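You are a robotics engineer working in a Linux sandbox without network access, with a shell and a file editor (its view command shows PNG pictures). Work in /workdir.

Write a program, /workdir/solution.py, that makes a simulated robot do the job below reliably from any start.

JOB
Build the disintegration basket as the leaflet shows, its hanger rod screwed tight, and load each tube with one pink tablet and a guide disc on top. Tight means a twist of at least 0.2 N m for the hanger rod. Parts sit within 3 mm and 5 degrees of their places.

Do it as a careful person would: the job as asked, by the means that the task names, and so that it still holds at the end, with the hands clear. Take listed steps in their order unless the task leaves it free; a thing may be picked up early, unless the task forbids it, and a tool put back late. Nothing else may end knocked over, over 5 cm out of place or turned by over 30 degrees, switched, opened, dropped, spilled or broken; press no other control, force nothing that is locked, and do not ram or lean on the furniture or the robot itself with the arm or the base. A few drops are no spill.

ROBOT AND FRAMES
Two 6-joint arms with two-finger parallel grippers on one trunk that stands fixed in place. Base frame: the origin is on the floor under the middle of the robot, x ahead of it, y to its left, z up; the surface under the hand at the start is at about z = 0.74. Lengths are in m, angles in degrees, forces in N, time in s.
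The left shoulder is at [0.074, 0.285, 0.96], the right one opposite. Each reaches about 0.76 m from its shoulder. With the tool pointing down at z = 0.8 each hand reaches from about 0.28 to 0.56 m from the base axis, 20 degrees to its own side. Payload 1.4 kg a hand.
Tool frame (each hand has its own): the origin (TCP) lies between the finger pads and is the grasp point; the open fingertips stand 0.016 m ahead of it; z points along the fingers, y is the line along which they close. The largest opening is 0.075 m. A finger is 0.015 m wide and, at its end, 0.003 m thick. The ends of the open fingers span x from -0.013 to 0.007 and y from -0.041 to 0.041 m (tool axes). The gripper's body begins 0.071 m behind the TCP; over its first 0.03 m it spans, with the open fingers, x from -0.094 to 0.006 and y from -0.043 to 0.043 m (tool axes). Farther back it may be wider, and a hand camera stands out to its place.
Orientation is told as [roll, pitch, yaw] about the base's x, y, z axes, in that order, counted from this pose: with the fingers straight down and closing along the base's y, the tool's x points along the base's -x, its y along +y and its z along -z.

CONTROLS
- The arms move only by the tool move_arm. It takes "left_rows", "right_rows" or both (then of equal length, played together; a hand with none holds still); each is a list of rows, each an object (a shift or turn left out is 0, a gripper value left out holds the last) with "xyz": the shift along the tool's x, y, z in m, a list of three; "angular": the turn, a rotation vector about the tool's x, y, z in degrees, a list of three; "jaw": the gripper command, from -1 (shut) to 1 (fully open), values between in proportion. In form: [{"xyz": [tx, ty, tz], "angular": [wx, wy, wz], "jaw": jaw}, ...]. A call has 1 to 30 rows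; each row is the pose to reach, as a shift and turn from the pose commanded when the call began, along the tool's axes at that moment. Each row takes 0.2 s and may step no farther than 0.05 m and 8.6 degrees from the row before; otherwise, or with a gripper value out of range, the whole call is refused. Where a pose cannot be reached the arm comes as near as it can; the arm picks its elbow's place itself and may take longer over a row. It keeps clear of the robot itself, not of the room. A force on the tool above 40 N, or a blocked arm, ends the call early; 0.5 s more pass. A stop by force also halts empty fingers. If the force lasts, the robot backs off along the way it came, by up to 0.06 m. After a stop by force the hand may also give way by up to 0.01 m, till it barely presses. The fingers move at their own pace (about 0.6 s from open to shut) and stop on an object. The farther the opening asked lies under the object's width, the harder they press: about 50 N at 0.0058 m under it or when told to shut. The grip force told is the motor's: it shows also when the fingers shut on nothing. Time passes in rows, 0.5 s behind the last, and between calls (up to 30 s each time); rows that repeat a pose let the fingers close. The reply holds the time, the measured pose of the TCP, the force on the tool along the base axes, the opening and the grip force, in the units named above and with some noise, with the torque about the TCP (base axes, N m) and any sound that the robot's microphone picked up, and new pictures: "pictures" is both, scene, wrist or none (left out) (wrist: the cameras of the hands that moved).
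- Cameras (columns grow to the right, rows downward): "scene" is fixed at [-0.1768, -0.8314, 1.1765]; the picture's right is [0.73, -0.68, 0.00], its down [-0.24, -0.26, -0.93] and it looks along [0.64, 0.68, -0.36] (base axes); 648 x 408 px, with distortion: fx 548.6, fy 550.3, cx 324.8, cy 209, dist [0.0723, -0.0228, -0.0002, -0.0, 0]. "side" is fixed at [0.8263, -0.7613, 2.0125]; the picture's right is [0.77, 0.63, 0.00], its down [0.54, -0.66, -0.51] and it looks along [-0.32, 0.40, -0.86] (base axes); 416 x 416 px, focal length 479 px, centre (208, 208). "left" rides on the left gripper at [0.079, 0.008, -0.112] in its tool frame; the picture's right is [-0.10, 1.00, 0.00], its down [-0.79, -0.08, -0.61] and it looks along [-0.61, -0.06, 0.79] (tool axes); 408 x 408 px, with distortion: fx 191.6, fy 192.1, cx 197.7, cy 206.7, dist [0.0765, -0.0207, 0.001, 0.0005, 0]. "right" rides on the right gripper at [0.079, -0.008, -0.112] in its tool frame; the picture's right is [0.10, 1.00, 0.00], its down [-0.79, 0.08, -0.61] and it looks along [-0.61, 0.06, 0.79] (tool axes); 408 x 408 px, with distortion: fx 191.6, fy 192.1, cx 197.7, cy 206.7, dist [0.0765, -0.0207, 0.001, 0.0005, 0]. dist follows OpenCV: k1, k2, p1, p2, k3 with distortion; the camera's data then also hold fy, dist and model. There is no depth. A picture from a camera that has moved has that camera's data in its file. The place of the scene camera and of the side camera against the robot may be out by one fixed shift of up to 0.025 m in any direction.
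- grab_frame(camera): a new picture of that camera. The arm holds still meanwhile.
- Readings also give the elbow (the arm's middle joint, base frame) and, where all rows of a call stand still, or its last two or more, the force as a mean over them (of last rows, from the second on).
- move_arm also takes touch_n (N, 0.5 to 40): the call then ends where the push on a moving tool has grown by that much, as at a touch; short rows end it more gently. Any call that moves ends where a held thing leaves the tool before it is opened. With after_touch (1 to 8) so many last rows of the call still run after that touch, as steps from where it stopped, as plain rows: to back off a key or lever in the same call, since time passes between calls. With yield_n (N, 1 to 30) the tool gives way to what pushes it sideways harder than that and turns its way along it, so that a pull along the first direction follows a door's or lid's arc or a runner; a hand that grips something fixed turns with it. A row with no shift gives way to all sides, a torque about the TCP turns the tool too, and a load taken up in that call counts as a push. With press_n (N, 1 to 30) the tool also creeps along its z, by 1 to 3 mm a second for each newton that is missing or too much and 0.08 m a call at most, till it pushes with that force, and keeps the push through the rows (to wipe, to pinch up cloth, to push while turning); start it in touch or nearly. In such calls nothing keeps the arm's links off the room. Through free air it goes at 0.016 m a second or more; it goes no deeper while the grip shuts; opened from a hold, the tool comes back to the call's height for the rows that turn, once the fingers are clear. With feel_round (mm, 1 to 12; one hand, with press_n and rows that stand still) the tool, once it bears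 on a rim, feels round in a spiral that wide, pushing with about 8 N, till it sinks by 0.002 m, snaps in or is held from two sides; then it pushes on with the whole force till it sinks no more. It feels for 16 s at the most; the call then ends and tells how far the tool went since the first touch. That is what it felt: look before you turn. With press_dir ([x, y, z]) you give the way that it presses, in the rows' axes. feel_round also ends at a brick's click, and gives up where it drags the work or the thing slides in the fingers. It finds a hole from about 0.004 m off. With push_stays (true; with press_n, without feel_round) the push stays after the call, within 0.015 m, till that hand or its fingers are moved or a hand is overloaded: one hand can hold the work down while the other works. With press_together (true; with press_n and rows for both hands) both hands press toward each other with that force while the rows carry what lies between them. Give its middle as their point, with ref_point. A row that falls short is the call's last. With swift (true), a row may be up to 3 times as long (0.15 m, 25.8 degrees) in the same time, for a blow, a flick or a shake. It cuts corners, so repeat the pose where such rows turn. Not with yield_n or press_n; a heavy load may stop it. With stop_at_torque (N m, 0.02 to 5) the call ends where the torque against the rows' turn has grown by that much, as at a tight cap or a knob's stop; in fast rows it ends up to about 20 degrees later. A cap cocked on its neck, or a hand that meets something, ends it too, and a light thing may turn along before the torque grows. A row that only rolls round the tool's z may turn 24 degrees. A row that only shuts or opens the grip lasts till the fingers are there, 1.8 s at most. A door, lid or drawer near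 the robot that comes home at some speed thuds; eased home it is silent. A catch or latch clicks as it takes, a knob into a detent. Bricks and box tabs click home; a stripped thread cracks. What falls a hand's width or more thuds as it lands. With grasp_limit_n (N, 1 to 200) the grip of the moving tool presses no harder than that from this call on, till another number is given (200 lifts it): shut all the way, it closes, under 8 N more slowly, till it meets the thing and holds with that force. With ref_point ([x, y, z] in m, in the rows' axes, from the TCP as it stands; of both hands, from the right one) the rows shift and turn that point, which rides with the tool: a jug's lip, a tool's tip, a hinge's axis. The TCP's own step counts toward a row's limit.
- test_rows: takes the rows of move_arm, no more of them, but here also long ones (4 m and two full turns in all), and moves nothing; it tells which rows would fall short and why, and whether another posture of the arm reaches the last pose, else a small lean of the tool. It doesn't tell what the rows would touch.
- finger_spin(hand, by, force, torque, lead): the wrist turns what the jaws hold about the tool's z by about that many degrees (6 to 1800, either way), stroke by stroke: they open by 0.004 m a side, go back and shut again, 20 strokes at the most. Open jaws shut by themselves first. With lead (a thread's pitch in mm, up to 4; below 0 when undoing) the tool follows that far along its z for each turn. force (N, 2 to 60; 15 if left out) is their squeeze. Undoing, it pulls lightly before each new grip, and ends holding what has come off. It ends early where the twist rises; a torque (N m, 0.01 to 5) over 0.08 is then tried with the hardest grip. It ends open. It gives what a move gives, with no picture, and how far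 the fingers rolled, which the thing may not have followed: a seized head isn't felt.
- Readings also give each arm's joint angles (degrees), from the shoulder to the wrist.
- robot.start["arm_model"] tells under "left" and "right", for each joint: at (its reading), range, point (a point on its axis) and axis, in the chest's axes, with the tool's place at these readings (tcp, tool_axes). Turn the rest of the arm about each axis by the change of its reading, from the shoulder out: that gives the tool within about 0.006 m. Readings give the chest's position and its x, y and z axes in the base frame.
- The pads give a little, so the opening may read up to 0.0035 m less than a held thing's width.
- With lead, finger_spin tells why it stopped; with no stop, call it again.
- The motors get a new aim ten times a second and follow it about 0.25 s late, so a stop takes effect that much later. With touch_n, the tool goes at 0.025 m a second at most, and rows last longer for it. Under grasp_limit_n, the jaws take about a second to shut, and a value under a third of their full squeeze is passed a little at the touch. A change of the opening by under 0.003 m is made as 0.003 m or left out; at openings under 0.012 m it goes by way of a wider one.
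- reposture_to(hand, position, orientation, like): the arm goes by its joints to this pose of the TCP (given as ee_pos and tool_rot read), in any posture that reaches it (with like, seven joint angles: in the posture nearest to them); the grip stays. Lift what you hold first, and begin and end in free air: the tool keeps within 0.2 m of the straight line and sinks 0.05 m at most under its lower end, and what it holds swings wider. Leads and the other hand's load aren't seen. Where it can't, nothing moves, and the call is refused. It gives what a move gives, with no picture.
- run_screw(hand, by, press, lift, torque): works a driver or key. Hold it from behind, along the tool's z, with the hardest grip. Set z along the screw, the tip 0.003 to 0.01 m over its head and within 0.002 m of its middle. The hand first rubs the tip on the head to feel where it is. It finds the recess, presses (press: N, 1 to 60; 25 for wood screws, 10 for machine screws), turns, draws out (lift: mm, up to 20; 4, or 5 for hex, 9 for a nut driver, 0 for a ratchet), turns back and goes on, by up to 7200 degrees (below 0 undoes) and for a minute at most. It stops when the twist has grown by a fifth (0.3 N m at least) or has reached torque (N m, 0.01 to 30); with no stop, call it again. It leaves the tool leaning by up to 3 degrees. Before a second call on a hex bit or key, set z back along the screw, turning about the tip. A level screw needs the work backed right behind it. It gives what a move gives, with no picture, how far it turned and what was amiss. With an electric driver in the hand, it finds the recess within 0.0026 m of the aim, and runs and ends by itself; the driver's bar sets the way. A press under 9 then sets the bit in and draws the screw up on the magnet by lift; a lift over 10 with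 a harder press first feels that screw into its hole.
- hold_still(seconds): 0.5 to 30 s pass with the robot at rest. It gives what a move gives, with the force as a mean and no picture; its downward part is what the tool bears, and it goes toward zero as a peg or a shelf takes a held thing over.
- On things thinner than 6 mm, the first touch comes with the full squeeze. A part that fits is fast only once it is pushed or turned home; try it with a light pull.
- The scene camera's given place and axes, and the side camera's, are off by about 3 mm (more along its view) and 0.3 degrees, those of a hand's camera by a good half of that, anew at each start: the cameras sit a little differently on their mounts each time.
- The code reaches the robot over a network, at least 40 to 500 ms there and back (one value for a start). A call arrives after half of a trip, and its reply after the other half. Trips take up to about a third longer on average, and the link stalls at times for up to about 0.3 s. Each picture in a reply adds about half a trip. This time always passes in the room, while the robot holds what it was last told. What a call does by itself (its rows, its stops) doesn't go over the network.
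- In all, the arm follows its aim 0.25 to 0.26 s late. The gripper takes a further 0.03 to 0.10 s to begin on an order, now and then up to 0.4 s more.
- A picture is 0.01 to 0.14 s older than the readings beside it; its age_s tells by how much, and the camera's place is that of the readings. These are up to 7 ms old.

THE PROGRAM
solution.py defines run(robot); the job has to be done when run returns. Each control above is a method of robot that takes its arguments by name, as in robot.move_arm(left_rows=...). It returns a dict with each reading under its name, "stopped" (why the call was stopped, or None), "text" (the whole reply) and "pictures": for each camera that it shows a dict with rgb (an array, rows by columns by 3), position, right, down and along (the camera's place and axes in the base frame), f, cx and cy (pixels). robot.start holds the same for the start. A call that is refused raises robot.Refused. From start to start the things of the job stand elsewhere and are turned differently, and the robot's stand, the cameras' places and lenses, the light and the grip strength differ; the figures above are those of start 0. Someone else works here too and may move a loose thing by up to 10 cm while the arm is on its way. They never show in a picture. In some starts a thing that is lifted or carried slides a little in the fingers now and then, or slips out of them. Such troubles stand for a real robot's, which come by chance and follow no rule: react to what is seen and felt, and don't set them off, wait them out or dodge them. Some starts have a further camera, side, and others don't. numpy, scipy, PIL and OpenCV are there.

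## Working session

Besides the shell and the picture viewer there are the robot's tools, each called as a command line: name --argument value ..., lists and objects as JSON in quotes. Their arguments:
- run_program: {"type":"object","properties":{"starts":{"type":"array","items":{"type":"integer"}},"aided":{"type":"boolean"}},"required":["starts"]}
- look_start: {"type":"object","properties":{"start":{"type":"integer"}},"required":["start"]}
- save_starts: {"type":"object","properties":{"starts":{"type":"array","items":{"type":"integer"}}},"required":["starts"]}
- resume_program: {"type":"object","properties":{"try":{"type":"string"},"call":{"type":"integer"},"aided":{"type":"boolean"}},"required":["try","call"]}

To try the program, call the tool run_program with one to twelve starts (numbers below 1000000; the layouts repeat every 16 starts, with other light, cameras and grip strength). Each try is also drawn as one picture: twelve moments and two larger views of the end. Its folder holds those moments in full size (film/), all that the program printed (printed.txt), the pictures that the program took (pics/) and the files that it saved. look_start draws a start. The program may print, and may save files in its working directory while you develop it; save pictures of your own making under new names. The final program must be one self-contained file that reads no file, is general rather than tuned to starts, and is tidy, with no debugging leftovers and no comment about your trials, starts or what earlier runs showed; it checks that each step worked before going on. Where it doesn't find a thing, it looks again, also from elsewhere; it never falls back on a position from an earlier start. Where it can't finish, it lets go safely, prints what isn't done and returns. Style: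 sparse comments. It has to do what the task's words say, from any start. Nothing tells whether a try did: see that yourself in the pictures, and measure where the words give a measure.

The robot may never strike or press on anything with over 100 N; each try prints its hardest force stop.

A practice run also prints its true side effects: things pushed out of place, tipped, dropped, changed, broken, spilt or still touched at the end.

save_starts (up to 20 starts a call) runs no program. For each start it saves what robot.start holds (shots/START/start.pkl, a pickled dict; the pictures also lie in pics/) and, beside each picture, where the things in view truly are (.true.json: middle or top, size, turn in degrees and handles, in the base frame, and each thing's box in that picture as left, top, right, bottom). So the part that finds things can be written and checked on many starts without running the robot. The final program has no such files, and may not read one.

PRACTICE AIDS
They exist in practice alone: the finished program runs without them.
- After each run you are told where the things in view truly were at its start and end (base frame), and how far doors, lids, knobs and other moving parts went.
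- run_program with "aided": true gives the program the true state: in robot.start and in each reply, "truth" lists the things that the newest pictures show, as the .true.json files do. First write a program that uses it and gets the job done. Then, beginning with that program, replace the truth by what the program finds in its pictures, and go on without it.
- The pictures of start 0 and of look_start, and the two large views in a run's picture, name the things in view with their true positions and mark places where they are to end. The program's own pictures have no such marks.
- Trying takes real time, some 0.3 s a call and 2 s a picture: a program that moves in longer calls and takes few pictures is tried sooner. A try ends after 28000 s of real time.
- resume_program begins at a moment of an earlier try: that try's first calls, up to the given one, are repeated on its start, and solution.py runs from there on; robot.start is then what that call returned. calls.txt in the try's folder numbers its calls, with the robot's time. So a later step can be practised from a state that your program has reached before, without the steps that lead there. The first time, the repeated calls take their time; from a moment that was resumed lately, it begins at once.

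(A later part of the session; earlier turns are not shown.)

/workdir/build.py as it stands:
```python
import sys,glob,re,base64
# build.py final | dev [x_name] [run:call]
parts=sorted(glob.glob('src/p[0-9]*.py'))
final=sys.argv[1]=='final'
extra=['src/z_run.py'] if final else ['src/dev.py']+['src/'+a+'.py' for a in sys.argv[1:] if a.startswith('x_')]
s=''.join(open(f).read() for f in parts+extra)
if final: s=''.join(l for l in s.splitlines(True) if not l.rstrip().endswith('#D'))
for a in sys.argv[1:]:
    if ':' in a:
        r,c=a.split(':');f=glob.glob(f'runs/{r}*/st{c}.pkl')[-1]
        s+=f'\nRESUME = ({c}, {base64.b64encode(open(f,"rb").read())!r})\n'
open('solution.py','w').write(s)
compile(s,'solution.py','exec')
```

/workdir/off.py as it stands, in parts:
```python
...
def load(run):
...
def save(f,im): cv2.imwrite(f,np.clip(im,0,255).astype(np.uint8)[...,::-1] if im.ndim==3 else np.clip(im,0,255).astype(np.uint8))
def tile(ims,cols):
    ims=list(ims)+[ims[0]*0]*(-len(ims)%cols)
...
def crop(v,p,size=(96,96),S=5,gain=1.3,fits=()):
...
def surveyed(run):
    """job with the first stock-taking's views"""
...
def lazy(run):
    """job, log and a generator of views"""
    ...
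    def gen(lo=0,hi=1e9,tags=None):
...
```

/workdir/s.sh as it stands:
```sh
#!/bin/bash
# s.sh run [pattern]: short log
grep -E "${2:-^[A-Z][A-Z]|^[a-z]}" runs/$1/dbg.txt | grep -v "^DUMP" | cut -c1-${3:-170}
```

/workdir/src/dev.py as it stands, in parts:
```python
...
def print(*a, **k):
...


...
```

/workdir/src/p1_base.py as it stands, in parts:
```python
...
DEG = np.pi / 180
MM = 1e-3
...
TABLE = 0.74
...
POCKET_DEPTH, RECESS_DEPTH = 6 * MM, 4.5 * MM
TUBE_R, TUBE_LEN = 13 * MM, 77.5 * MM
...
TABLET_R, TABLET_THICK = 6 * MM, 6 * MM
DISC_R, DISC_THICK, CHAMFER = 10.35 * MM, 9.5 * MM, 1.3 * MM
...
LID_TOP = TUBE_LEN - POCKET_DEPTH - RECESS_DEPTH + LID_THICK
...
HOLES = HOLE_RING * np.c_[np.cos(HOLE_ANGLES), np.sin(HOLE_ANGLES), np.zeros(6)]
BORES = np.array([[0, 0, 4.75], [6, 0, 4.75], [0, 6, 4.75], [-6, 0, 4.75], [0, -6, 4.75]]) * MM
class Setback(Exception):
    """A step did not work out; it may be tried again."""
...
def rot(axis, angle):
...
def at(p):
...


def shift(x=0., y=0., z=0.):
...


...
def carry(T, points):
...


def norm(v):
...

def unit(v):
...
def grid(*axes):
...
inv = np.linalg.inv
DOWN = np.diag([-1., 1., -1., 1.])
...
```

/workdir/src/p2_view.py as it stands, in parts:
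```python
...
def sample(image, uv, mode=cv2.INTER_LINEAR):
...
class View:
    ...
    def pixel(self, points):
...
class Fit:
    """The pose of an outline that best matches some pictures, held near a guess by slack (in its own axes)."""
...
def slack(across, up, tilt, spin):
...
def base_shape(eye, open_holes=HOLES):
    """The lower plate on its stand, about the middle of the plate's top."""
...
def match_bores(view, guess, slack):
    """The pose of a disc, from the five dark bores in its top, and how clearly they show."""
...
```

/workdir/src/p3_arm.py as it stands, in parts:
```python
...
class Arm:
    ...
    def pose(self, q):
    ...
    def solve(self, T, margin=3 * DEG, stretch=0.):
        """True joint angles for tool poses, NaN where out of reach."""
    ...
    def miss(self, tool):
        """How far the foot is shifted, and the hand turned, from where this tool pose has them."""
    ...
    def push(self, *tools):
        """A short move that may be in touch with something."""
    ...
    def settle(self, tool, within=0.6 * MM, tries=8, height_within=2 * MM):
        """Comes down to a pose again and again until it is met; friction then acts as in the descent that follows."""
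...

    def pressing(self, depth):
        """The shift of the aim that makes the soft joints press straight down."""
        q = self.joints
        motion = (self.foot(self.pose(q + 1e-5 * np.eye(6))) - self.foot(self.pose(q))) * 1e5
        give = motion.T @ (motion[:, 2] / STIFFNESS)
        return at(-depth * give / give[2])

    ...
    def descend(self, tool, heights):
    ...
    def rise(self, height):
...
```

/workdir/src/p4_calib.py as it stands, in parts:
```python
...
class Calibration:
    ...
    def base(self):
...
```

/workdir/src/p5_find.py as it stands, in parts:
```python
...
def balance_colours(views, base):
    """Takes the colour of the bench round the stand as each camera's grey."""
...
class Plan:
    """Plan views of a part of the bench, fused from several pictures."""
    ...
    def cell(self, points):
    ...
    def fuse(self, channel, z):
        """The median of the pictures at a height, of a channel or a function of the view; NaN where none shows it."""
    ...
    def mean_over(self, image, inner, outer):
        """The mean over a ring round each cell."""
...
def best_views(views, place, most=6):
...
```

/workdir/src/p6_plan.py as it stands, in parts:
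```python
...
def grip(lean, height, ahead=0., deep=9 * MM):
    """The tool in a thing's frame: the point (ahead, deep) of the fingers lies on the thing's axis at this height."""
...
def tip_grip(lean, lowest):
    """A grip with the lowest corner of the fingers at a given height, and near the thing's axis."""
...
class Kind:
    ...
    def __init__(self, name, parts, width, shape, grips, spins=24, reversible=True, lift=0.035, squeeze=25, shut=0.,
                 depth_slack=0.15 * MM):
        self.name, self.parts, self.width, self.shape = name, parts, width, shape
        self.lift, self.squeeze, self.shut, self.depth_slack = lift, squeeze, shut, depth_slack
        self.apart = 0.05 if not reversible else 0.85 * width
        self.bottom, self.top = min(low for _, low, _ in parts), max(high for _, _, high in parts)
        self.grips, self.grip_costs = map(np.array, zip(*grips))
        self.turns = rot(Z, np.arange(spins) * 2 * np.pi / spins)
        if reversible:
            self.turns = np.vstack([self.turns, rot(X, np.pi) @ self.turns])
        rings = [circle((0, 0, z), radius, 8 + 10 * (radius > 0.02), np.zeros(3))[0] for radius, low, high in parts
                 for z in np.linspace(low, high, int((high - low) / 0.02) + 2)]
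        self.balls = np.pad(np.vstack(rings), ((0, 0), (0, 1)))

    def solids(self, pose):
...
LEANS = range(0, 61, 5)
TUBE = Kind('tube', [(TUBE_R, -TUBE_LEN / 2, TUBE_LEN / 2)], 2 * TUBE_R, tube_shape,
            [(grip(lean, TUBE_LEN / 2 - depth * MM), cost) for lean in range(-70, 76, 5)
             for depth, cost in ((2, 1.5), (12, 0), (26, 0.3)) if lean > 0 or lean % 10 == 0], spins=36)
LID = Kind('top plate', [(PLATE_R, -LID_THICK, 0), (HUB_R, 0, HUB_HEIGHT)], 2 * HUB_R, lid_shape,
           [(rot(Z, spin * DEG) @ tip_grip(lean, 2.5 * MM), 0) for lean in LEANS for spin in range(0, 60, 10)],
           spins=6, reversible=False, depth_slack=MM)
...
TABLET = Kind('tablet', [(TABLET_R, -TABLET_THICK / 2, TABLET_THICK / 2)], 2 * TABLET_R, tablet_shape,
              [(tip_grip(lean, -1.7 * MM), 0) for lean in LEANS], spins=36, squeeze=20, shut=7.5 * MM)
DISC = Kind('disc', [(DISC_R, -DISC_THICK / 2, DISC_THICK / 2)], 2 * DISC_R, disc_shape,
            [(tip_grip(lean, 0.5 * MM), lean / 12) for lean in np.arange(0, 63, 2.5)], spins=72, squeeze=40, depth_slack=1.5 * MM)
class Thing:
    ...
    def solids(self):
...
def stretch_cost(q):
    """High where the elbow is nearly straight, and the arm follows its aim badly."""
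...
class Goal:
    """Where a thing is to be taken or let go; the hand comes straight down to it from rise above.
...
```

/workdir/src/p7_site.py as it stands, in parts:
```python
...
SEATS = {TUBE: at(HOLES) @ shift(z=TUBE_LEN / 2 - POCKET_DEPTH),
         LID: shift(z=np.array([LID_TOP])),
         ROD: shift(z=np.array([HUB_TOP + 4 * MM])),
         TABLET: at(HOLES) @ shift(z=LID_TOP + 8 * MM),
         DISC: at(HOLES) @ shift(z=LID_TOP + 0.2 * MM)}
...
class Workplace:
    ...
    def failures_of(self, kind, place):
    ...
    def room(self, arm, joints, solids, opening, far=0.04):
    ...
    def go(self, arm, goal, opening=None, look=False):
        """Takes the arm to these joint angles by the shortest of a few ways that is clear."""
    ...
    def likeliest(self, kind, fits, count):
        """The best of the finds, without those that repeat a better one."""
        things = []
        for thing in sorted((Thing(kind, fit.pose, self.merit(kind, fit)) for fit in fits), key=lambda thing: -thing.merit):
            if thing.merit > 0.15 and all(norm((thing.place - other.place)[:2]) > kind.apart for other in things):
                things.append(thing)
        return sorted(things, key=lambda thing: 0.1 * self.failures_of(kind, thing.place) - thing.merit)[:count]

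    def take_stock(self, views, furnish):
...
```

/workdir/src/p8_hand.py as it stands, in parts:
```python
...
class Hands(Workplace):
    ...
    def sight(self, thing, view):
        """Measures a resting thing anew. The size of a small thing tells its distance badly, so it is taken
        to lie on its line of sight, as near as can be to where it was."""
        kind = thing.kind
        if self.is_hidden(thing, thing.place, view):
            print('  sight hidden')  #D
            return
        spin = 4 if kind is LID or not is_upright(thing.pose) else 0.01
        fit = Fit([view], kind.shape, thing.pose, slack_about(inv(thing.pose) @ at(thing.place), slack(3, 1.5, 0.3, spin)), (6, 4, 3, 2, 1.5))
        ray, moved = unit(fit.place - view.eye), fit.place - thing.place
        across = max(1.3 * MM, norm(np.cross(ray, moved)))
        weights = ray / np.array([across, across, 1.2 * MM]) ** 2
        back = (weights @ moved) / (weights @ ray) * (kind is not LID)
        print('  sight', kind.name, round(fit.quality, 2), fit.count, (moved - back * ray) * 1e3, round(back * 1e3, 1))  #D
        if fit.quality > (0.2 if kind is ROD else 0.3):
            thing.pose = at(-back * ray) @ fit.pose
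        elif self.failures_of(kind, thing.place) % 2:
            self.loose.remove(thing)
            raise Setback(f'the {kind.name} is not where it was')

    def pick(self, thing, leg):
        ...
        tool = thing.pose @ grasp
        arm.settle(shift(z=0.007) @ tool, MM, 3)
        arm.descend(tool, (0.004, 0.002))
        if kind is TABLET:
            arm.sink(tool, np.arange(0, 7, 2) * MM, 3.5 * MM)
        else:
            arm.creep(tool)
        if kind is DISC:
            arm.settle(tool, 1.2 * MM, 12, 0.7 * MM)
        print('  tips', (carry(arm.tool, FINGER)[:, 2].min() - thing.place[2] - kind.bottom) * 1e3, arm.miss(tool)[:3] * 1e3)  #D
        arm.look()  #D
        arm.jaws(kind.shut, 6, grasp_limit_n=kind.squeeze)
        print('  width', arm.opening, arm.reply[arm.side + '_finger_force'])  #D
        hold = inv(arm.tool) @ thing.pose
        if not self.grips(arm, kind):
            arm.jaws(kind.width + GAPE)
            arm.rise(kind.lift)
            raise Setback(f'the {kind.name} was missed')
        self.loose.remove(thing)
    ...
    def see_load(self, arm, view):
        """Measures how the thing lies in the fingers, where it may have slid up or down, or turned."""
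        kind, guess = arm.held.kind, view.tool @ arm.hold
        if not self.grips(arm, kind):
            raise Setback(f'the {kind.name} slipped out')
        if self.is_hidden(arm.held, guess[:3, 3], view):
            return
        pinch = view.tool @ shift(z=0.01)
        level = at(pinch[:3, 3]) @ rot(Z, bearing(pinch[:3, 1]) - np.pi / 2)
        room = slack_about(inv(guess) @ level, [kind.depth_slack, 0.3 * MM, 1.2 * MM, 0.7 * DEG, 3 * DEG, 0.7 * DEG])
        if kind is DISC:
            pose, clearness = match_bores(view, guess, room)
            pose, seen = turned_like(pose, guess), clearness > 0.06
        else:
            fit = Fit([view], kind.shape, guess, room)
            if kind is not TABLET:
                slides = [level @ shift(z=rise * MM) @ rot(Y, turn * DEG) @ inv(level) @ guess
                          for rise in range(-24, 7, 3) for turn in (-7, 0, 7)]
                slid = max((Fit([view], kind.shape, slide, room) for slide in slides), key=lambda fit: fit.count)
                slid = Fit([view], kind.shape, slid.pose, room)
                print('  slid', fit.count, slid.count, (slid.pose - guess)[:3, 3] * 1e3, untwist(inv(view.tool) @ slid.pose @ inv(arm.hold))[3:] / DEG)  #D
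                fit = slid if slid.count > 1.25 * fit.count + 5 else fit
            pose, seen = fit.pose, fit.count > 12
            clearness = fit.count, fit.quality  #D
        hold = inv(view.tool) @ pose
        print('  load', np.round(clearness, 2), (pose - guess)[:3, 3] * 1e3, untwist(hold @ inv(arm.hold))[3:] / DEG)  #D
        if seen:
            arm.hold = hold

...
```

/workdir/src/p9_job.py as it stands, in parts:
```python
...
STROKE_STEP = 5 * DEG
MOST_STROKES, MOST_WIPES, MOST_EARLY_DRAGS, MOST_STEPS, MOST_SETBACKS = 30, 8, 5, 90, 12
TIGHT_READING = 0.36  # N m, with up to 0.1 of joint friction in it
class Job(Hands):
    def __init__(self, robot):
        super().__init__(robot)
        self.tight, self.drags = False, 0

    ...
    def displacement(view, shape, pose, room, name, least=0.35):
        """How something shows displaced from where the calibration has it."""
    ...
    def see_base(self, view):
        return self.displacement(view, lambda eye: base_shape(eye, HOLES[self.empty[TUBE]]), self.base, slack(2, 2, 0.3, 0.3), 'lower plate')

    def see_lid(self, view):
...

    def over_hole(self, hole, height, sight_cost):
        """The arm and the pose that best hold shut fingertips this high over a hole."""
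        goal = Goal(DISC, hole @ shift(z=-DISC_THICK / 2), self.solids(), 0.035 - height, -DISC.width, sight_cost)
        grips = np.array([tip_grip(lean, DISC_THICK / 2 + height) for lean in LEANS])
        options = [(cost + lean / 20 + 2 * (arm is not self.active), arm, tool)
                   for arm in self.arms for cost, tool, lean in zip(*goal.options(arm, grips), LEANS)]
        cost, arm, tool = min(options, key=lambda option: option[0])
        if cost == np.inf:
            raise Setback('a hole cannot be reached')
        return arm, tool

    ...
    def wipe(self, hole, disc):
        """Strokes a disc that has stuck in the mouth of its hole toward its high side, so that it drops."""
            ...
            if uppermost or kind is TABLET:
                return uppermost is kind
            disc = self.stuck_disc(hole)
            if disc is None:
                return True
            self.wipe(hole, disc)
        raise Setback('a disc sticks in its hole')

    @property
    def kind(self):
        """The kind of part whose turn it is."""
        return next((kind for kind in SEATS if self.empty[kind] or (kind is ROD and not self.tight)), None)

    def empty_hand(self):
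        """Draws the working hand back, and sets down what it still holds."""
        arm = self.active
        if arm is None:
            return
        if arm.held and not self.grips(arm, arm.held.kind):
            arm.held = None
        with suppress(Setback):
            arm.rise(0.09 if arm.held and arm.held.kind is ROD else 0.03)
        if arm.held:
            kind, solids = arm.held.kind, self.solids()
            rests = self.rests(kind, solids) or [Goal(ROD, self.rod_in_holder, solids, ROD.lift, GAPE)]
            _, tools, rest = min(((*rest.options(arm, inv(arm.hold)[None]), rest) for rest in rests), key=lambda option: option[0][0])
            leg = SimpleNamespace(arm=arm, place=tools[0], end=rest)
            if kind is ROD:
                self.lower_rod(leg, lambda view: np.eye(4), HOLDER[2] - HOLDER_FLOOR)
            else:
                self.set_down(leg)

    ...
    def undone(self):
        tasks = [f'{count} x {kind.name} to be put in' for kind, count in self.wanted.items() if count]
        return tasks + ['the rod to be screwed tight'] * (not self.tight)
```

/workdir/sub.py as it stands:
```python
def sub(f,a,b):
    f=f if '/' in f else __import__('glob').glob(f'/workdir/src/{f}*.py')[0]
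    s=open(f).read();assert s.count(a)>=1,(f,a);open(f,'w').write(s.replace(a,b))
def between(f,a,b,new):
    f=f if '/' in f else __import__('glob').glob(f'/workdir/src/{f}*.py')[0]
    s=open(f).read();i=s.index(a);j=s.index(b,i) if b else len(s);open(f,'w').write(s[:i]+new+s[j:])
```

```bash
cd /workdir; cat > e.py <<'EOF'
from sub import *
sub('p6',"""             for depth, cost in ((2, 1.5), (12, 0), (26, 0.3)) if lean > 0 or lean % 10 == 0], spins=36)""",
"""             for depth, cost in ((2, 1.5), (12, 0), (26, 0.3)) if lean > 0 or lean % 10 == 0]
            + [(grip(lean, TUBE_LEN / 2 - 2 * MM, ahead * MM, 12 * MM), 4) for lean, ahead in ((74, 0), (78, 3))], spins=36)""")
sub('p8',"""        elif self.failures_of(kind, thing.place) % 2:
            self.loose.remove(thing)
""","""        elif not self.failures_of('unseen', thing.place):
            self.failures.append(('unseen', thing.place))
            self.loose.remove(thing)
""")
sub('p8',"""to lie on its line of sight, as near as can be to where it was.\"\"\"""","""to lie on its line of sight, as near as can be to where it was. One that is missed a second time in a place where
        it has been found again only shows badly from here.\"\"\"""")
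sub('p8',"""            arm.settle(tool, 1.2 * MM, 12, 0.7 * MM)
""","""            arm.settle(tool, 1.2 * MM, 12, 0.7 * MM)
            arm.relax(tool)
""")
sub('p3',"""    def pressing(self, depth):""","""    def relax(self, tool):
        \"\"\"Takes back an aim far under the hand, which would let it slip down at the next jolt.\"\"\"
        if self.lead[2] < -2.5 * MM:
            self.lead[2] = -2 * MM
            self.push(tool)

    def pressing(self, depth):""")
sub('p8',"0.7 * DEG, 3 * DEG, 0.7 * DEG])","0.7 * DEG, kind.turn_slack, 0.7 * DEG])")
sub('p6',"""        self.grips, self.grip_costs =""","""        self.turn_slack = (3 if self.top - self.bottom > 0.02 else 1) * DEG
        self.grips, self.grip_costs =""")
sub('p9',"""        return self.displacement(view, lambda eye: base_shape(eye, HOLES[self.empty[TUBE]]), self.base, slack(2, 2, 0.3, 0.3), 'lower plate')
""","""        with suppress(Setback):
            return self.displacement(view, lambda eye: base_shape(eye, HOLES[self.empty[TUBE]]), self.base, slack(2, 2, 0.3, 0.3), 'lower plate')
        return np.eye(4)
""")
sub('p7','''        """The best of the finds, without those that repeat a better one."""''','''        """The best of the finds, without those that repeat a better one; a few more if some are doubtful."""''')
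sub('p7',"""        return sorted(things, key=lambda thing: 0.1 * self.failures_of(kind, thing.place) - thing.merit)[:count]
""","""        things.sort(key=lambda thing: 0.1 * self.failures_of(kind, thing.place) - thing.merit)
        return things[:count + 2 * any(thing.merit < 0.35 for thing in things[:count])]
""")
EOF
python3 e.py; cat > t87.py <<'EOF'
import sys,gc
exec(open('off.py').read())
# things that turn up in a new place away from the hands
for f in sorted(glob.glob(f'runs/{sys.argv[1]}*/log.pkl')):
    d=_pickle.load(open(f,'rb'))
    if not isinstance(d,dict) or d.get('first'): continue
    L=d['log'];known={};out=[];last={}
    for i,(n,kw,r) in enumerate(L):
        hands=[np.array(r[s+'_ee_pos']) for s in('left','right') if s+'_ee_pos' in r]
        for t in r.get('truth',[]):
            c=np.array(t['centre']);k=known.setdefault(t['name'],[])
            if all(norm(c-p)>.008 for p in k):
                if i>5 and c[2]<.79 and hands and min(norm(h-c) for h in hands)>.06 and not(.762<c[2]<.777 and t['name'][-4:] in('disc','blet')) and t['name'][-4:] in('disc','blet','tube','late',' rod'):
                    out.append('%d %s %s'%(i,t['name'][-6:],(c*1e3).round().astype(int)))
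                k.append(c)
    print(f[5:16],'; '.join(o for o in out if int(o.split()[0])>36))
    del d,L;gc.collect()
EOF
python3 t87.py 03
```

```text
030_start48 
030_start49 
030_start51 
030_start54 
032_start36 
032_start37 890 tablet [ -7606  -7949 -60000]
034_start39 202 t tube [496 174 780]; 408 t tube [479 264 754]; 409 t tube [483 295 753]; 797 tablet [468 136 782]
034_start41 
034_start53 1099 e disc [549 -91 777]
035_start42 
035_start55 
035_start69 144 t tube [337 151 753]; 550 t tube [ 446 -103  758]; 765 t tube [ 700 -144  753]; 766 t tube [ 727 -172  753]
036_start43 
036_start58 192 t tube [459 182 761]
036_start85 1230 e disc [ 603 -297  745]
039_start44 
039_start45 
039_start47 
```

```bash
cd /workdir; python3 t75.py 0 2>&1 | cut -c1-190 | tail -20
```

```text
027_start32 160 gate grip 2 calls 2 s 3.9 [  7.4 -53.8  94.5] 15 stopped in row 4 (left hand): the held thing left the tool; the comman
027_start35 209 gate grip 6 calls 3 s 8.1 [-123.1  272.3  159. ] 6 stopped in row 5 (left hand): the arm was blocked (forearm on somethin
030_start48 642 low grip 34 calls 12 s 16.1 [-156.   222.1   99.7] 8 stopped in row 4 (right hand): the held thing left the tool; the comma
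```

```bash
cd /workdir; python3 build.py dev; cp -r src src_bak9
```

```text
(no output)
```

run_program --starts '[63,46,64,67]' --aided true

```text
start 63: the program ran to its end; ended at 2685 s after 1103 calls; force stops 0; side effects: none; picture: runs/040_start63/film.png
truly, at the start (base frame, m): basket tube middle [0.64, 0.039, 0.779], turned 164.0 degrees; pink test tablet middle [0.452, -0.039, 0.743], turned 4.0 degrees; guide disc middle [0.414, -0.096, 0.759], turned -112.0 degrees; basket tube middle [0.675, 0.292, 0.779], turned 69.0 degrees; pink test tablet middle [0.282, -0.083, 0.743], turned 73.0 degrees; guide disc middle [0.397, -0.138, 0.759], turned -112.0 degrees; basket tube middle [0.728, -0.148, 0.779], turned 127.0 degrees; pink test tablet middle [0.567, -0.164, 0.743], turned -163.0 degrees; guide disc middle [0.379, -0.181, 0.759], turned -112.0 degrees; basket tube middle [0.815, 0.278, 0.779], turned 57.0 degrees; pink test tablet middle [0.353, 0.005, 0.743], turned -47.0 degrees; guide disc middle [0.362, -0.224, 0.759], turned -112.0 degrees; basket tube middle [0.57, 0.107, 0.779], turned 54.0 degrees; pink test tablet middle [0.322, -0.108, 0.749], turned -7.0 degrees; guide disc middle [0.345, -0.266, 0.759], turned -112.0 degrees; basket tube middle [0.586, 0.219, 0.779], turned -37.0 degrees
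truly, at the end (base frame, m): basket tube middle [0.564, -0.035, 0.799], turned 128.0 degrees; guide disc middle [0.601, -0.073, 0.771], turned -138.0 degrees; basket tube middle [0.572, -0.065, 0.799], turned 34.0 degrees; pink test tablet middle [0.585, -0.011, 0.763], turned 28.0 degrees; guide disc middle [0.586, -0.012, 0.771], turned -122.0 degrees; basket tube middle [0.586, -0.013, 0.799], turned 141.0 degrees; pink test tablet middle [0.564, -0.035, 0.763], turned -177.0 degrees; guide disc middle [0.564, -0.035, 0.771], turned -136.0 degrees; basket tube middle [0.602, -0.073, 0.799], turned 50.0 degrees; guide disc middle [0.572, -0.065, 0.771], turned -83.0 degrees; basket tube middle [0.624, -0.051, 0.799], turned 39.0 degrees; pink test tablet middle [0.622, -0.049, 0.763], turned 26.0 degrees; guide disc middle [0.616, -0.02, 0.771], turned -94.0 degrees; basket tube middle [0.616, -0.021, 0.799], turned -83.0 degrees; pink test tablet middle [0.619, -0.022, 0.763], turned -106.0 degrees; guide disc middle [0.623, -0.051, 0.771], turned 3.0 degrees
undone []

start 46: the program ran to its end; ended at 1969 s after 871 calls; force stops 0; side effects: none; picture: runs/040_start46/film.png
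truly, at the start (base frame, m): basket tube middle [0.409, 0.181, 0.779], turned -45.0 degrees; pink test tablet middle [0.36, -0.208, 0.749], turned 13.0 degrees; guide disc middle [0.39, -0.105, 0.759], turned -90.0 degrees; basket tube middle [0.551, 0.348, 0.787], turned -178.0 degrees; pink test tablet middle [0.275, -0.219, 0.743], turned -122.0 degrees; guide disc middle [0.39, -0.151, 0.759], turned -90.0 degrees; basket tube middle [0.318, -0.014, 0.779], turned 173.0 degrees; pink test tablet middle [0.466, -0.149, 0.743], turned 11.0 degrees; guide disc middle [0.39, -0.197, 0.759], turned -90.0 degrees; basket tube middle [0.552, 0.069, 0.779], turned -96.0 degrees; pink test tablet middle [0.265, 0.021, 0.743], turned 25.0 degrees; guide disc middle [0.39, -0.243, 0.759], turned -90.0 degrees; basket tube middle [0.563, -0.012, 0.779], turned 78.0 degrees; pink test tablet middle [0.486, -0.287, 0.743], turned 74.0 degrees; guide disc middle [0.39, -0.289, 0.759], turned -90.0 degrees; basket tube middle [0.555, 0.183, 0.779], turned 156.0 degrees
truly, at the end (base frame, m): basket tube middle [0.477, 0.055, 0.799], turned -55.0 degrees; guide disc middle [0.424, 0.055, 0.771], turned -46.0 degrees; basket tube middle [0.424, 0.055, 0.799], turned 61.0 degrees; guide disc middle [0.451, 0.07, 0.771], turned -126.0 degrees; basket tube middle [0.477, 0.024, 0.799], turned -158.0 degrees; guide disc middle [0.477, 0.056, 0.771], turned -72.0 degrees; basket tube middle [0.451, 0.07, 0.799], turned -97.0 degrees; guide disc middle [0.477, 0.024, 0.771], turned -99.0 degrees; basket tube middle [0.449, 0.009, 0.799], turned 78.0 degrees; guide disc middle [0.423, 0.024, 0.771], turned -67.0 degrees; basket tube middle [0.423, 0.025, 0.799], turned 135.0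 degrees; pink test tablet middle [0.479, 0.054, 0.763], turned 172.0 degrees; guide disc middle [0.449, 0.009, 0.771], turned -139.0 degrees; top plate middle [0.451, 0.04, 0.845], turned -151.0 degrees; hanger rod middle [0.45, 0.04, 0.83], turned -171.0 degrees; collection cup middle [0.3, 0.576, 0.746], turned -90.0 degrees
undone []

start 64: the program ran to its end; ended at 1634 s after 844 calls; force stops 0; side effects: none; picture: runs/040_start64/film.png
truly, at the start (base frame, m): basket tube middle [0.68, 0.086, 0.779], turned 146.0 degrees; guide disc middle [0.542, -0.288, 0.759], turned -98.0 degrees; basket tube middle [0.439, -0.025, 0.779], turned 42.0 degrees; pink test tablet middle [0.368, -0.539, 0.743], turned -32.0 degrees; guide disc middle [0.536, -0.334, 0.759], turned -98.0 degrees; basket tube middle [0.34, -0.152, 0.779], turned 23.0 degrees; guide disc middle [0.529, -0.379, 0.759], turned -98.0 degrees; basket tube middle [0.628, 0.224, 0.779], turned -88.0 degrees; guide disc middle [0.523, -0.425, 0.759], turned -98.0 degrees; basket tube middle [0.448, 0.175, 0.753], turned -107.0 degrees; pink test tablet middle [0.404, -0.155, 0.743], turned 12.0 degrees; guide disc middle [0.517, -0.47, 0.759], turned -98.0 degrees; basket tube middle [0.554, 0.061, 0.787], turned 120.0 degrees; guide disc middle [0.51, -0.516, 0.759], turned -98.0 degrees; top plate middle [0.504, 0.293, 0.753], turned 8.0 degrees; hanger rod middle [0.641, -0.323, 0.804], turned -94.0 degrees
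truly, at the end (base frame, m): basket tube middle [0.55, -0.079, 0.799], turned 155.0 degrees; pink test tablet middle [0.576, -0.123, 0.763], turned -66.0 degrees; guide disc middle [0.549, -0.141, 0.771], turned -10.0 degrees; basket tube middle [0.576, -0.094, 0.799], turned 60.0 degrees; guide disc middle [0.523, -0.125, 0.771], turned -63.0 degrees; basket tube middle [0.576, -0.125, 0.799], turned 11.0 degrees; pink test tablet middle [0.55, -0.14, 0.763], turned -136.0 degrees; guide disc middle [0.522, -0.094, 0.771], turned -124.0 degrees; basket tube middle [0.522, -0.094, 0.799], turned -148.0 degrees; guide disc middle [0.576, -0.125, 0.771], turned -103.0 degrees; basket tube middle [0.549, -0.141, 0.799], turned 136.0 degrees; guide disc middle [0.575, -0.094, 0.771], turned -50.0 degrees; basket tube middle [0.523, -0.125, 0.799], turned 100.0 degrees; guide disc middle [0.55, -0.079, 0.771], turned -11.0 degrees; top plate middle [0.549, -0.11, 0.845], turned -30.0 degrees; hanger rod middle [0.55, -0.11, 0.83], turned -102.0 degrees
undone []

start 67: the program ran to its end; ended at 1757 s after 842 calls; force stops 0; side effects: none; picture: runs/040_start67/film.png
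truly, at the start (base frame, m): basket tube middle [0.599, 0.355, 0.779], turned -152.0 degrees; pink test tablet middle [0.311, 0.127, 0.743], turned -34.0 degrees; guide disc middle [0.381, -0.206, 0.759], turned -88.0 degrees; basket tube middle [0.271, 0.078, 0.779], turned -8.0 degrees; pink test tablet middle [0.499, -0.454, 0.743], turned -50.0 degrees; guide disc middle [0.382, -0.252, 0.759], turned -88.0 degrees; basket tube middle [0.576, -0.006, 0.779], turned -153.0 degrees; pink test tablet middle [0.495, -0.403, 0.743], turned -1.0 degrees; guide disc middle [0.383, -0.298, 0.759], turned -88.0 degrees; basket tube middle [0.586, 0.138, 0.753], turned 88.0 degrees; pink test tablet middle [0.56, -0.116, 0.743], turned -83.0 degrees; guide disc middle [0.384, -0.344, 0.759], turned -88.0 degrees; basket tube middle [0.525, 0.267, 0.787], turned -158.0 degrees; pink test tablet middle [0.459, -0.27, 0.743], turned -175.0 degrees; guide disc middle [0.386, -0.39, 0.759], turned -88.0 degrees; basket tube middle [0.478, 0.047, 0.779], turned -69.0 degrees
truly, at the end (base frame, m): basket tube middle [0.45, -0.092, 0.799], turned -153.0 degrees; guide disc middle [0.477, -0.076, 0.771], turned -95.0 degrees; basket tube middle [0.476, -0.045, 0.799], turned 1.0 degrees; guide disc middle [0.423, -0.045, 0.771], turned 21.0 degrees; basket tube middle [0.424, -0.044, 0.799], turned -155.0 degrees; guide disc middle [0.423, -0.076, 0.771], turned -66.0 degrees; basket tube middle [0.423, -0.076, 0.799], turned -146.0 degrees; guide disc middle [0.449, -0.092, 0.771], turned -128.0 degrees; basket tube middle [0.45, -0.03, 0.799], turned -179.0 degrees; guide disc middle [0.451, -0.03, 0.771], turned 43.0 degrees; basket tube middle [0.477, -0.076, 0.799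], turned -79.0 degrees; guide disc middle [0.476, -0.044, 0.771], turned -43.0 degrees; top plate middle [0.45, -0.06, 0.845], turned -30.0 degrees; hanger rod middle [0.45, -0.06, 0.83], turned -83.0 degrees; collection cup middle [0.3, 0.476, 0.746], turned -90.0 degrees; tablet board middle [0.354, -0.321, 0.747], turned -88.0 degrees
undone []
```

```bash
cd /workdir; cat > d.sh <<'EOF'
#!/bin/bash
# d.sh run: setbacks and disc summary
for r in runs/$1*; do echo ${r#runs/}; grep -E "SETB|FETCH|DRAG|  hole|  wipe" $r/dbg.txt | cut -c1-${2:-110}
grep -E "^DISC|touch|stir|eased" -h $r/dbg.txt | awk '/DISC/{printf " | %s L%s ", $2,$(NF-2)} /touch|eased/{match($0,/\] -?[0-9.]+ \[/); printf "%s%s ", substr($1,1,1), substr($0,RSTART+2,RLENGTH-4)} /stir/{printf "."} END{print ""}'; done
EOF
chmod +x d.sh; ./d.sh 040; python3 t75.py 040; python3 t87.py 040; python3 t78.py 040_start63 040_start46 040_start64 040_start67 | grep -vE " 0:771/[0-5]$" | cut -c1-130
```

```text
040_start46
SETBACK no tube is in sight call 216
  hole 0.023 0.16 14 [ 0.1  -0.3  -2.02] [(0.839, 14)]
  wipe [ 6.49  3.15 -2.01] [ 0.89  0.45 -0.  ]
 | 1 L30) t4.8 ..e-1.1  | 2 L30) t2.7 ..e0.3  | 3 L0) t4.1 ....e1.0  | 0 L30) t4.0 ..e-1.0  | 5 L23) t3.6 ...e3.0  | 4 L18) t0.6 ..e1.1 
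040_start63
SETBACK the tube is not where it was call 216
  hole 0.026 0.11 17 [-0.09 -0.59 -1.92] [(0.839, 18)]
  wipe [-6.55  5.92 -1.07] [-0.94  0.35 -0.  ]
  hole 0.006 0.05 45 [-0.22  1.73  1.04] [(0.838, 23)]
  wipe [-5.19 -4.18  0.08] [-0.38 -0.93 -0.  ]
  hole 0.021 0.03 44 [-0.89  1.89  1.08] [(0.838, 21)]
  wipe [-4.54 -2.86 -0.8 ] [-0.44 -0.9  -0.  ]
  hole 0.023 0.04 42 [-0.25  1.58  1.23] [(0.838, 22)]
  wipe [-0.36 -1.51 -2.6 ] [-0.39 -0.92 -0.  ]
  hole 0.021 0.03 42 [-0.71  1.55  0.78] [(0.838, 22)]
  wipe [-2.38 -2.15 -2.25] [-0.43 -0.9  -0.  ]
  hole 0.023 0.08 18 [-1.01  1.01 -1.22] [(0.838, 22)]
  wipe [-7.74 -1.48 -0.54] [-1.    0.07 -0.  ]
  hole 0.024 0.11 40 [0.3  0.71 0.28] [(0.838, 22)]
  wipe [-1.28 -1.09 -2.3 ] [-0.52 -0.86 -0.  ]
  hole 0.02 0.03 39 [-1.25  1.58 -0.38] [(0.837, 23)]
  wipe [-1.95 -1.11 -1.88] [-0.54 -0.84 -0.  ]
SETBACK a disc sticks in its hole call 876
  hole 0.02 0.1 37 [ 0.03  0.1  -0.88] [(0.837, 24)]
  wipe [-7.78 -4.08 -7.31] [-0.87 -0.49 -0.  ]
 | 3 L30) t3.1 ..e0.0  | 2 L32) t4.1 ...e-1.0  | 1 L43) t2.9 ..e-0.0  | 4 L32) t7.0 ..e-0.9  | 0 L48) t8.3 ..e0.0  | 5 L52) t3.3 ....e0.3 
040_start64
 | 2 L30) t3.9 ..e-0.2  | 1 L30) t3.3 ..e-0.2  | 3 L30) t4.3 ......e2.0  | 5 L25) t3.3 ..e-0.2  | 4 L23) t0.5 ..e0.4  | 0 L20) t3.8 ......e1.0 
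040_start67
  hole 0.031 0.36 22 [-0.02 -0.3  -0.57] []
  wipe [ 9.82  0.3  -2.3 ] [ 0.97 -0.26 -0.  ]
 | 3 L0) t5.4 ..e-0.3  | 4 L0) t3.0 ...e1.1  | 2 L30) t3.5 ..e0.4  | 0 L0) t4.4 ..e-2.0  | 1 L0) t4.0 ..e-2.3  | 5 L8) t3.2 .....e2.6 
040_start46 
040_start63 
040_start64 
040_start67 
040_start63
   763 3 r L30 move [0.5 0.4 0.1] F [-3. -1. -1.] w19.2 -2:841/0 -1:841/0 0:771/0 213:915/0 213:771/0
   795 2 r L32 move [1.6 1.7 0.5] F [-4. -2. -1.] w19.3 -2:841/2 -1:841/2 0:841/16 10:838/23 126:771/0
   1097 5 r L53 move [0.3 0.8 0.4] F [-5. -0. -1.] w19.2 
040_start46
   729 2 r L31 move [0.7 0.1 0.1] F [-2. -2.  1.] w19.2 -2:842/1 -1:842/1 0:839/14 11:771/16 35:771/13 38:771/10 71:771/7
   768 3 r L1 move [0.3 0.5 0.3] F [-3. -2. -0.] w19.2 
040_start64
040_start67
   685 3 r L1 move [0.  0.1 0.2] F [-1. -0.  2.] w19.1 
   717 4 r L2 move [0.2 0.4 0. ] F [-4. -2. -1.] w19.2 
   742 2 r L32 move [ 0.5 -0.1  0.1] F [-4. -2.  2.] w19.1 
   771 0 r L1 move [1.3 0.6 0.4] F [-0.  0.  1.] w19.2 16:880/1 25:842/1
   798 1 r L1 move [ 0.  -0.4  0.1] F [-1. -2.  2.] w19.2 
   827 5 r L9 move [ 0.5  0.3 -1. ] F [-3. -2. -1.] w19.2 
```

```bash
cd /workdir; ./s.sh 040_start46 "^tube|^TUBE|FETCH|SETB|DRAG" 220 | head -12; cat > t88.py <<'EOF'
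import sys,gc
exec(open('off.py').read())
run=sys.argv[1];job,gen,d=lazy(run);ims=[];H=carry(job.base@shift(z=LID_TOP),HOLES);k=int(sys.argv[4])
for v in gen(int(sys.argv[2]),int(sys.argv[3]),('down','check','wipe')):
    ts=[t for t in v.rep['truth'] if 'disc' in t['name'] and norm(t['centre'][:2]-H[k][:2])<.02]
    if len(ims)<3: print(v.i,v.tag,ts, (v.eye-H[k])*1e3)
    if len(ims)<8: ims.append(crop(v,H[k],(56,56),6,1.1))
save('v/a.png',tile(ims,4))
EOF
python3 t88.py 040_start63 796 930 2
```

```text
tube [(0.59, 552, -12, 778), (0.59, 542, 68, 778), (0.58, 545, 182, 778), (0.56, 400, 181, 778), (0.46, 307, -14, 778), (0.15, 525, 335, 785)]
tube [(0.58, 545, 182, 778), (0.5, 553, -12, 778), (0.47, 400, 181, 778), (0.46, 307, -14, 778), (0.45, 542, 68, 778)]
TUBE 5 [399.67 181.4  778.9 ] ('left', 3.1, True, 35, 35) call 57
TUBE 4 [307.12 -14.02 778.87] ('right', 4.0, True, 35, 35) call 86
TUBE 3 [552.58 -12.37 778.97] ('right', 3.3, True, 35, 35) call 118
TUBE 2 [545.45 182.42 778.96] ('left', 3.2, True, 35, 35) call 157
TUBE 0 [542.29  68.17 778.82] ('left', 3.2, True, 35, 35) call 188
SETBACK no tube is in sight call 216
tube [(0.7, 542, 348, 786), (0.16, 190, 474, 751), (0.15, 190, 417, 754)]
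TUBE 1 [542.12 347.83 786.81] ('left', 7.0, True, 10, 10) call 232
798 down [{'name': 'guide disc', 'centre': [0.564, -0.034, 0.839], 'size': [0.021, 0.021, 0.01], 'yaw': -135.0, 'tilt': 18, 'foot_top_z': [0.83, 0.848]}] [  0.04   0.94 162.23]
800 check [{'name': 'guide disc', 'centre': [0.564, -0.034, 0.839], 'size': [0.021, 0.021, 0.01], 'yaw': -135.0, 'tilt': 18, 'foot_top_z': [0.83, 0.848]}] [-107.17  -67.6   102.72]
801 wipe [{'name': 'guide disc', 'centre': [0.564, -0.034, 0.839], 'size': [0.021, 0.021, 0.01], 'yaw': -135.0, 'tilt': 18, 'foot_top_z': [0.83, 0.848]}] [-86.44 -92.84 109.63]
```

View /workdir/v/a.png

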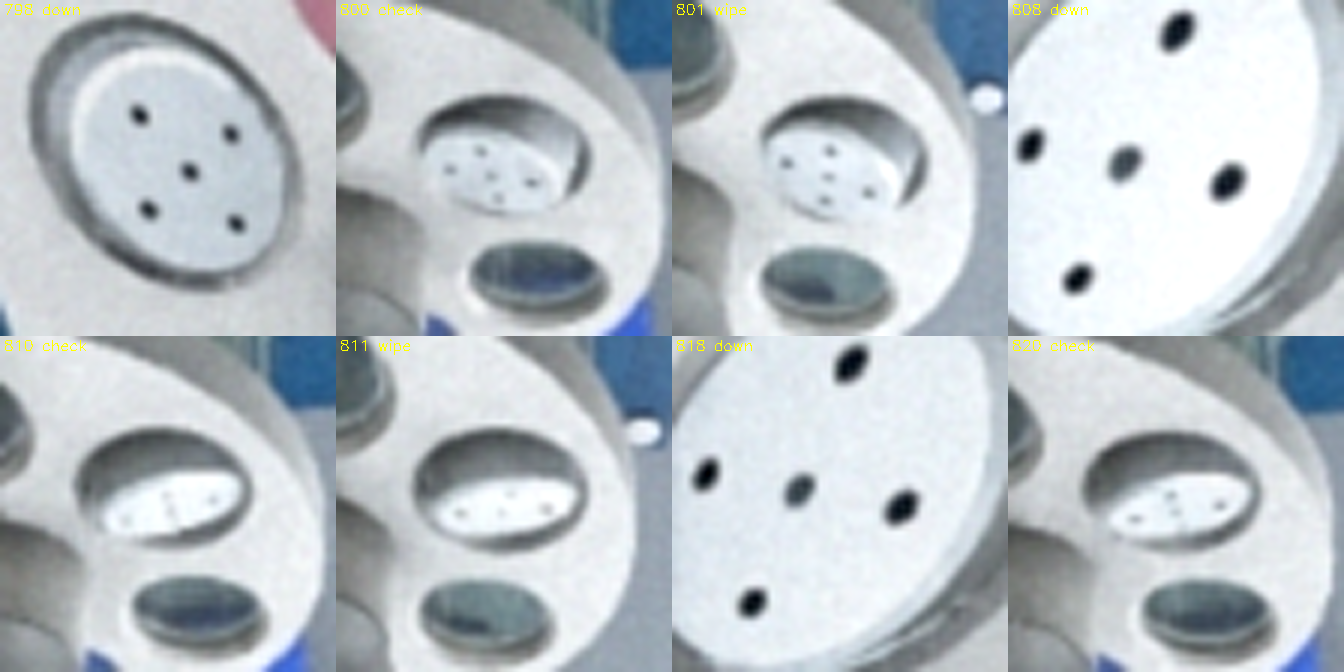

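```bash
cd /workdir; cat > t89.py <<'EOF'
import sys,gc
exec(open('off.py').read())
# disc in the mouth, from the down view
for run in sys.argv[1:]:
    job,gen,d=lazy(run);H=job.base@shift(z=LID_TOP)@at(HOLES);print(run);other=[]
    for v in gen(tags=('down',)):
        k=norm((H[:,:3,3]-v.eye)[:,:2]).argmin()
        if norm((H[k,:3,3]-v.eye)[:2])>.008: continue
        ts=[(t['centre'][2],t['tilt']) for t in v.rep['truth'] if 'disc' in t['name'] and norm(t['centre'][:2]-H[k,:2,3])<.02]
        f=Fit([v],lid_shape,job.base@SEATS[LID][0],slack(2,1,.3,1));seen=f.pose@at(HOLES[k])
        p,c=match_bores(v,seen@shift(z=-3*MM),np.diag(slack(0.4,1,14,0.01)))
        u,w=grid(*[np.arange(-7,8)*MM]*2);pts=carry(seen,np.c_[u,w,0*u][np.hypot(u,w)<7*MM]);r,g,b=sample(v.colour,v.pixel(pts)).T
        if ts and ts[0][0]>.8: print('  ',v.i,ts,round(c,2),round(np.arccos(p[2,2])/DEG),(-unit(p[:3,2]*[1,1,0]))[:2].round(2),((p-seen)[:3,3]*1e3).round(1),round(np.median(1-r/g),3),round(np.median(g),2))
        else: other.append((round(float(c),2),round(float(np.median(1-r/g)),2)))
    print('   others',other)
    del d;gc.collect()
EOF
python3 t89.py 040_start63 040_start46 039_start45 040_start67
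```

```text
040_start63
   798 [(0.839, 18)] 0.59 17 [-0.9   0.44] [ 0.1 -0.3 -3.1] -0.028 1.4
   808 [(0.838, 23)] 0.7 22 [-0.4  -0.92] [ 0.3  0.4 -3.5] -0.05 1.56
   818 [(0.838, 21)] 0.78 23 [-0.51 -0.86] [ 0.1 -0.4 -2.5] -0.038 1.54
   828 [(0.838, 22)] 0.67 20 [-0.57 -0.82] [ 0.1 -0.  -3.3] -0.04 1.55
   838 [(0.838, 22)] 0.75 26 [-0.56 -0.83] [ 0.1  0.3 -3.5] -0.035 1.52
   848 [(0.838, 22)] 0.78 22 [-0.52 -0.85] [ 0.5 -0.2 -3.7] -0.027 1.48
   858 [(0.838, 22)] 0.79 23 [-0.61 -0.79] [ 0.2  0.1 -4.1] -0.03 1.51
   868 [(0.837, 23)] 0.76 24 [-0.61 -0.79] [ 0.2  0.  -4.7] -0.029 1.5
   914 [(0.837, 24)] 0.77 23 [-0.77 -0.63] [ 0.  -0.4 -3.8] -0.032 1.54
   others [(0.27, -0.43), (0.03, -0.1), (0.15, -0.33), (0.22, -0.1), (0.05, -0.07), (0.22, -0.48), (0.02, -0.02), (0.12, -0.07), (0.05, -0.05), (0.03, -0.02), (0.3, -0.48), (0.18, -0.43), (0.09, -0.01), (0.03, -0.03), (0.01, -0.01), (0.03, -0.03)]
040_start46
   732 [(0.839, 14)] 0.47 14 [0.7  0.71] [ 0.2 -0.3 -3.1] -0.04 1.08
   others [(0.02, -0.18), (0.01, -0.06), (0.02, -0.07), (0.02, -0.1), (0.03, -0.1), (0.01, -0.11), (0.07, -0.02), (0.01, -0.03), (0.01, -0.04), (0.01, -0.02), (0.01, 0.02), (0.01, -0.02)]
039_start45
   766 [(0.838, 23)] 0.6 23 [ 0.26 -0.97] [ 0.3 -0.1 -3.5] -0.037 2.04
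   947 [(0.838, 31)] 0.64 30 [ 0.89 -0.46] [ 0.1 -0.4 -2.9] -0.048 2.19
   others [(0.01, -0.06), (0.02, -0.05), (0.01, -0.07), (0.01, -0.09), (0.58, -0.49), (0.22, -0.29), (0.02, -0.03), (0.02, -0.02), (0.01, -0.01), (0.02, -0.13), (0.01, -0.03), (0.04, -0.04), (0.08, -0.02)]
040_start67
   830 [(0.839, 12)] 0.53 12 [0.9  0.43] [ 0.4 -0.5 -4.7] -0.038 1.84
   others [(0.02, -0.09), (0.01, -0.07), (0.01, -0.11), (0.02, -0.08), (0.04, -0.09), (0.01, -0.12), (0.03, -0.04), (0.02, -0.03), (0.03, -0.03), (0.07, -0.04), (0.07, -0.04), (0.01, -0.03)]
```

```bash
cd /workdir; cat > e.py <<'EOF'
from sub import *
between('p9',"    def over_hole","    @property\n    def kind",'''    def wipe(self, hole, disc, depth):
        """Presses the shut fingertips on a disc that has stuck in the mouth of its hole, and strokes it toward its high side."""
        goal = Goal(DISC, hole @ shift(z=-DISC_THICK / 2), self.solids(), 0.031, -DISC.width)
        grips = np.array([tip_grip(lean, DISC_THICK / 2 + 4 * MM) for lean in LEANS])
        cost, arm, tool = min(((cost + lean / 20 + 2 * (arm is not self.active), arm, tool)
                               for arm in self.arms for cost, tool, lean in zip(*goal.options(arm, grips), LEANS)), key=lambda option: option[0])
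        if cost == np.inf:
            raise Setback('a hole cannot be reached')
        self.robot.tag = 'wipe'  #D
        view = self.go(arm, arm.solve(shift(z=0.03) @ tool), 0, look=True)
        uphill = -unit(disc[:3, 2] * [1, 1, 0])
        top = carry(disc, BORES[:1])[0] - hole[:3, 3]
        start = self.see_lid(view) @ at(top + 4 * MM * uphill) @ shift(z=-4 * MM) @ tool
        arm.descend(start, (0.015, 0.009, 0.006))
        arm.settle(shift(z=0.006) @ start, MM, 2)
        arm.push(start, *[at(way * MM * uphill) @ arm.pressing(min(way / 3, 1) * depth) @ start for way in range(12)])
        print('  wipe', arm.miss(start)[:3] * 1e3, uphill, arm.reply[arm.side + '_wrist_force'])  #D
        arm.rise(0.02)

    def view_down(self, hole):
        """A picture from straight over a hole."""
        random = np.random.default_rng(len(self.failures))
        height, spin, aside, nod = random.uniform([0.09, -np.pi, -0.5, -0.6], [0.2, np.pi, 0.5, -0.3], (8000, 4)).T
        cameras = hole @ shift(z=height) @ rot(X, np.pi) @ rot(Z, spin) @ rot(Y, aside) @ rot(X, nod)
        options = []
        for arm in self.arms:
            joints = arm.solve(cameras @ inv(arm.mount), 5 * DEG)
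            costs = norm(joints - arm.joints) + 10 * height + stretch_cost(joints) + 3 * (arm is not self.active)
            best = np.argsort(costs)[:min(400, np.isfinite(costs).sum())]
            gaps = np.maximum(self.room(arm, joints[best], self.solids(), 0), 1e-4)
            options += [(costs[k] + 0.1 / gap, arm, joints[k]) for k, gap in zip(best, gaps) if gap > 0.015]
        if not options:
            raise Setback('a tube cannot be looked into')
        _, arm, joints = min(options, key=lambda option: option[0])
        self.robot.tag = 'down'  #D
        return self.go(arm, joints, 0, look=True)

    def uppermost(self, k):
        """The kind of part that shows at the bottom of a tube, if any. A disc that sticks in the mouth is freed first."""
        hole = self.base @ shift(z=LID_TOP) @ at(HOLES[k])
        u, v = grid(*[np.arange(-10, 11) * MM] * 2)
        bottom = np.c_[u, v, 0 * u][np.hypot(u, v) <= 10 * MM]
        for depth in np.array([5, 9, 13, 17, 21, 21]) * MM:
            view = self.view_down(hole)
            mouth = self.see_lid(view) @ hole
            tablet_top = mouth @ shift(z=TABLET_THICK - POCKET_DEPTH - LID_TOP)
            pink = np.quantile(sample(view.pink / (view.grey + 0.05), view.pixel(carry(tablet_top, bottom))), 0.88)
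            disc, stuck = match_bores(view, mouth @ shift(z=-3 * MM), np.diag(slack(0.4, 1, 14, 0.01)))
            flat = match_bores(view, tablet_top @ shift(z=DISC_THICK / 2), np.diag(slack(1, 2, 3, 0.01)))[1]
            print('  DOWN', k, round(pink, 2), round(flat, 2), round(stuck, 2), round(np.arccos(disc[2, 2]) / DEG), (view.eye - hole[:3, 3]) * 1e3, [(t['name'][-6:], t['centre'][2], t['tilt']) for t in view.arm.reply.get('truth', []) if t['name'][-4:] in ('disc', 'blet') and norm(t['centre'][:2] - hole[:2, 3]) < 0.018])  #D
            if pink > 0.25:
                return TABLET
            if stuck < 0.3:
                return DISC if flat > 0.2 else None
            self.wipe(hole, hole @ inv(mouth) @ disc, depth)
        raise Setback('a disc sticks in its hole')

    def holds(self, kind, k):
        """Whether a tube holds its tablet, or its disc."""
        uppermost = self.uppermost(k)
        if kind is DISC and uppermost is None:
            self.doubts.append('a disc that may not lie flat on its tablet')
            return True
        return uppermost is kind

''')
sub('p9',"MOST_STROKES, MOST_WIPES, MOST_EARLY_DRAGS, MOST_STEPS, MOST_SETBACKS = 30, 8, 5, 90, 12","MOST_STROKES, MOST_EARLY_DRAGS, MOST_STEPS, MOST_SETBACKS = 30, 5, 90, 12")
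sub('p9',"self.tight, self.drags = False, 0","self.tight, self.drags, self.doubts = False, 0, []")
sub('p9',"return tasks + ['the rod to be screwed tight'] * (not self.tight)","return tasks + ['the rod to be screwed tight'] * (not self.tight) + self.doubts")
EOF
python3 e.py; for r in runs/040* runs/039*; do grep -h DOWN $r/dbg.txt | awk '$2<0.25{printf "%s ", $3}'; echo; done; cat > t90.py <<'EOF'
import sys,gc
exec(open('off.py').read())
job,V,d=surveyed(sys.argv[1]);balance_colours(V,job.base);p=np.array([542,348,786.8])*MM
plan=Plan(V,job.base,-0.27,0.36,0.64)
layers=[np.nan_to_num(plan.fuse('green',TABLE+z)) for z in (0.013,0.04,0.066)]
r,c=plan.cell(p)[0].round().astype(int)
print([plan.mean_over(l,0,9*MM)[r,c] for l in layers])
B=best_views(V,p,8);f=Fit(B[:6],tube_shape,at(p),slack(1,1,.1,.01));print(f.quality,f.count)
ims=[crop(v,p,(100,100),3,1.) for v in B[:4]]
for v in B[:4]:
    w=copy.copy(v);w.rgb=np.float32(np.dstack([np.where(np.isnan(v.green),0,128+1200*np.nan_to_num(v.green))]*3));ims.append(crop(w,p,(100,100),3,1.))
save('v/a.png',tile(ims,4))
EOF
python3 t90.py 040_start46
```

```text
0.66 0.01 0.25 0.35 0.67 0.39 0.45 
0.47 0.01 0.01 0.01 0.02 0.01 0.01 0.01 0.01 0.01 0.61 0.26 0.69 0.54 0.29 
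0.69 0.43 0.48 0.62 0.62 0.56 
0.75 0.76 0.84 0.75 0.75 0.01 0.89 
0.68 0.65 0.7 0.7 0.71 0.7 
0.74 0.8 0.0 0.74 0.62 0.53 0.0 0.47 

[np.float32(0.017107274), np.float32(0.039177008), np.float32(0.06357192)]
0.6556701030927835 318
```

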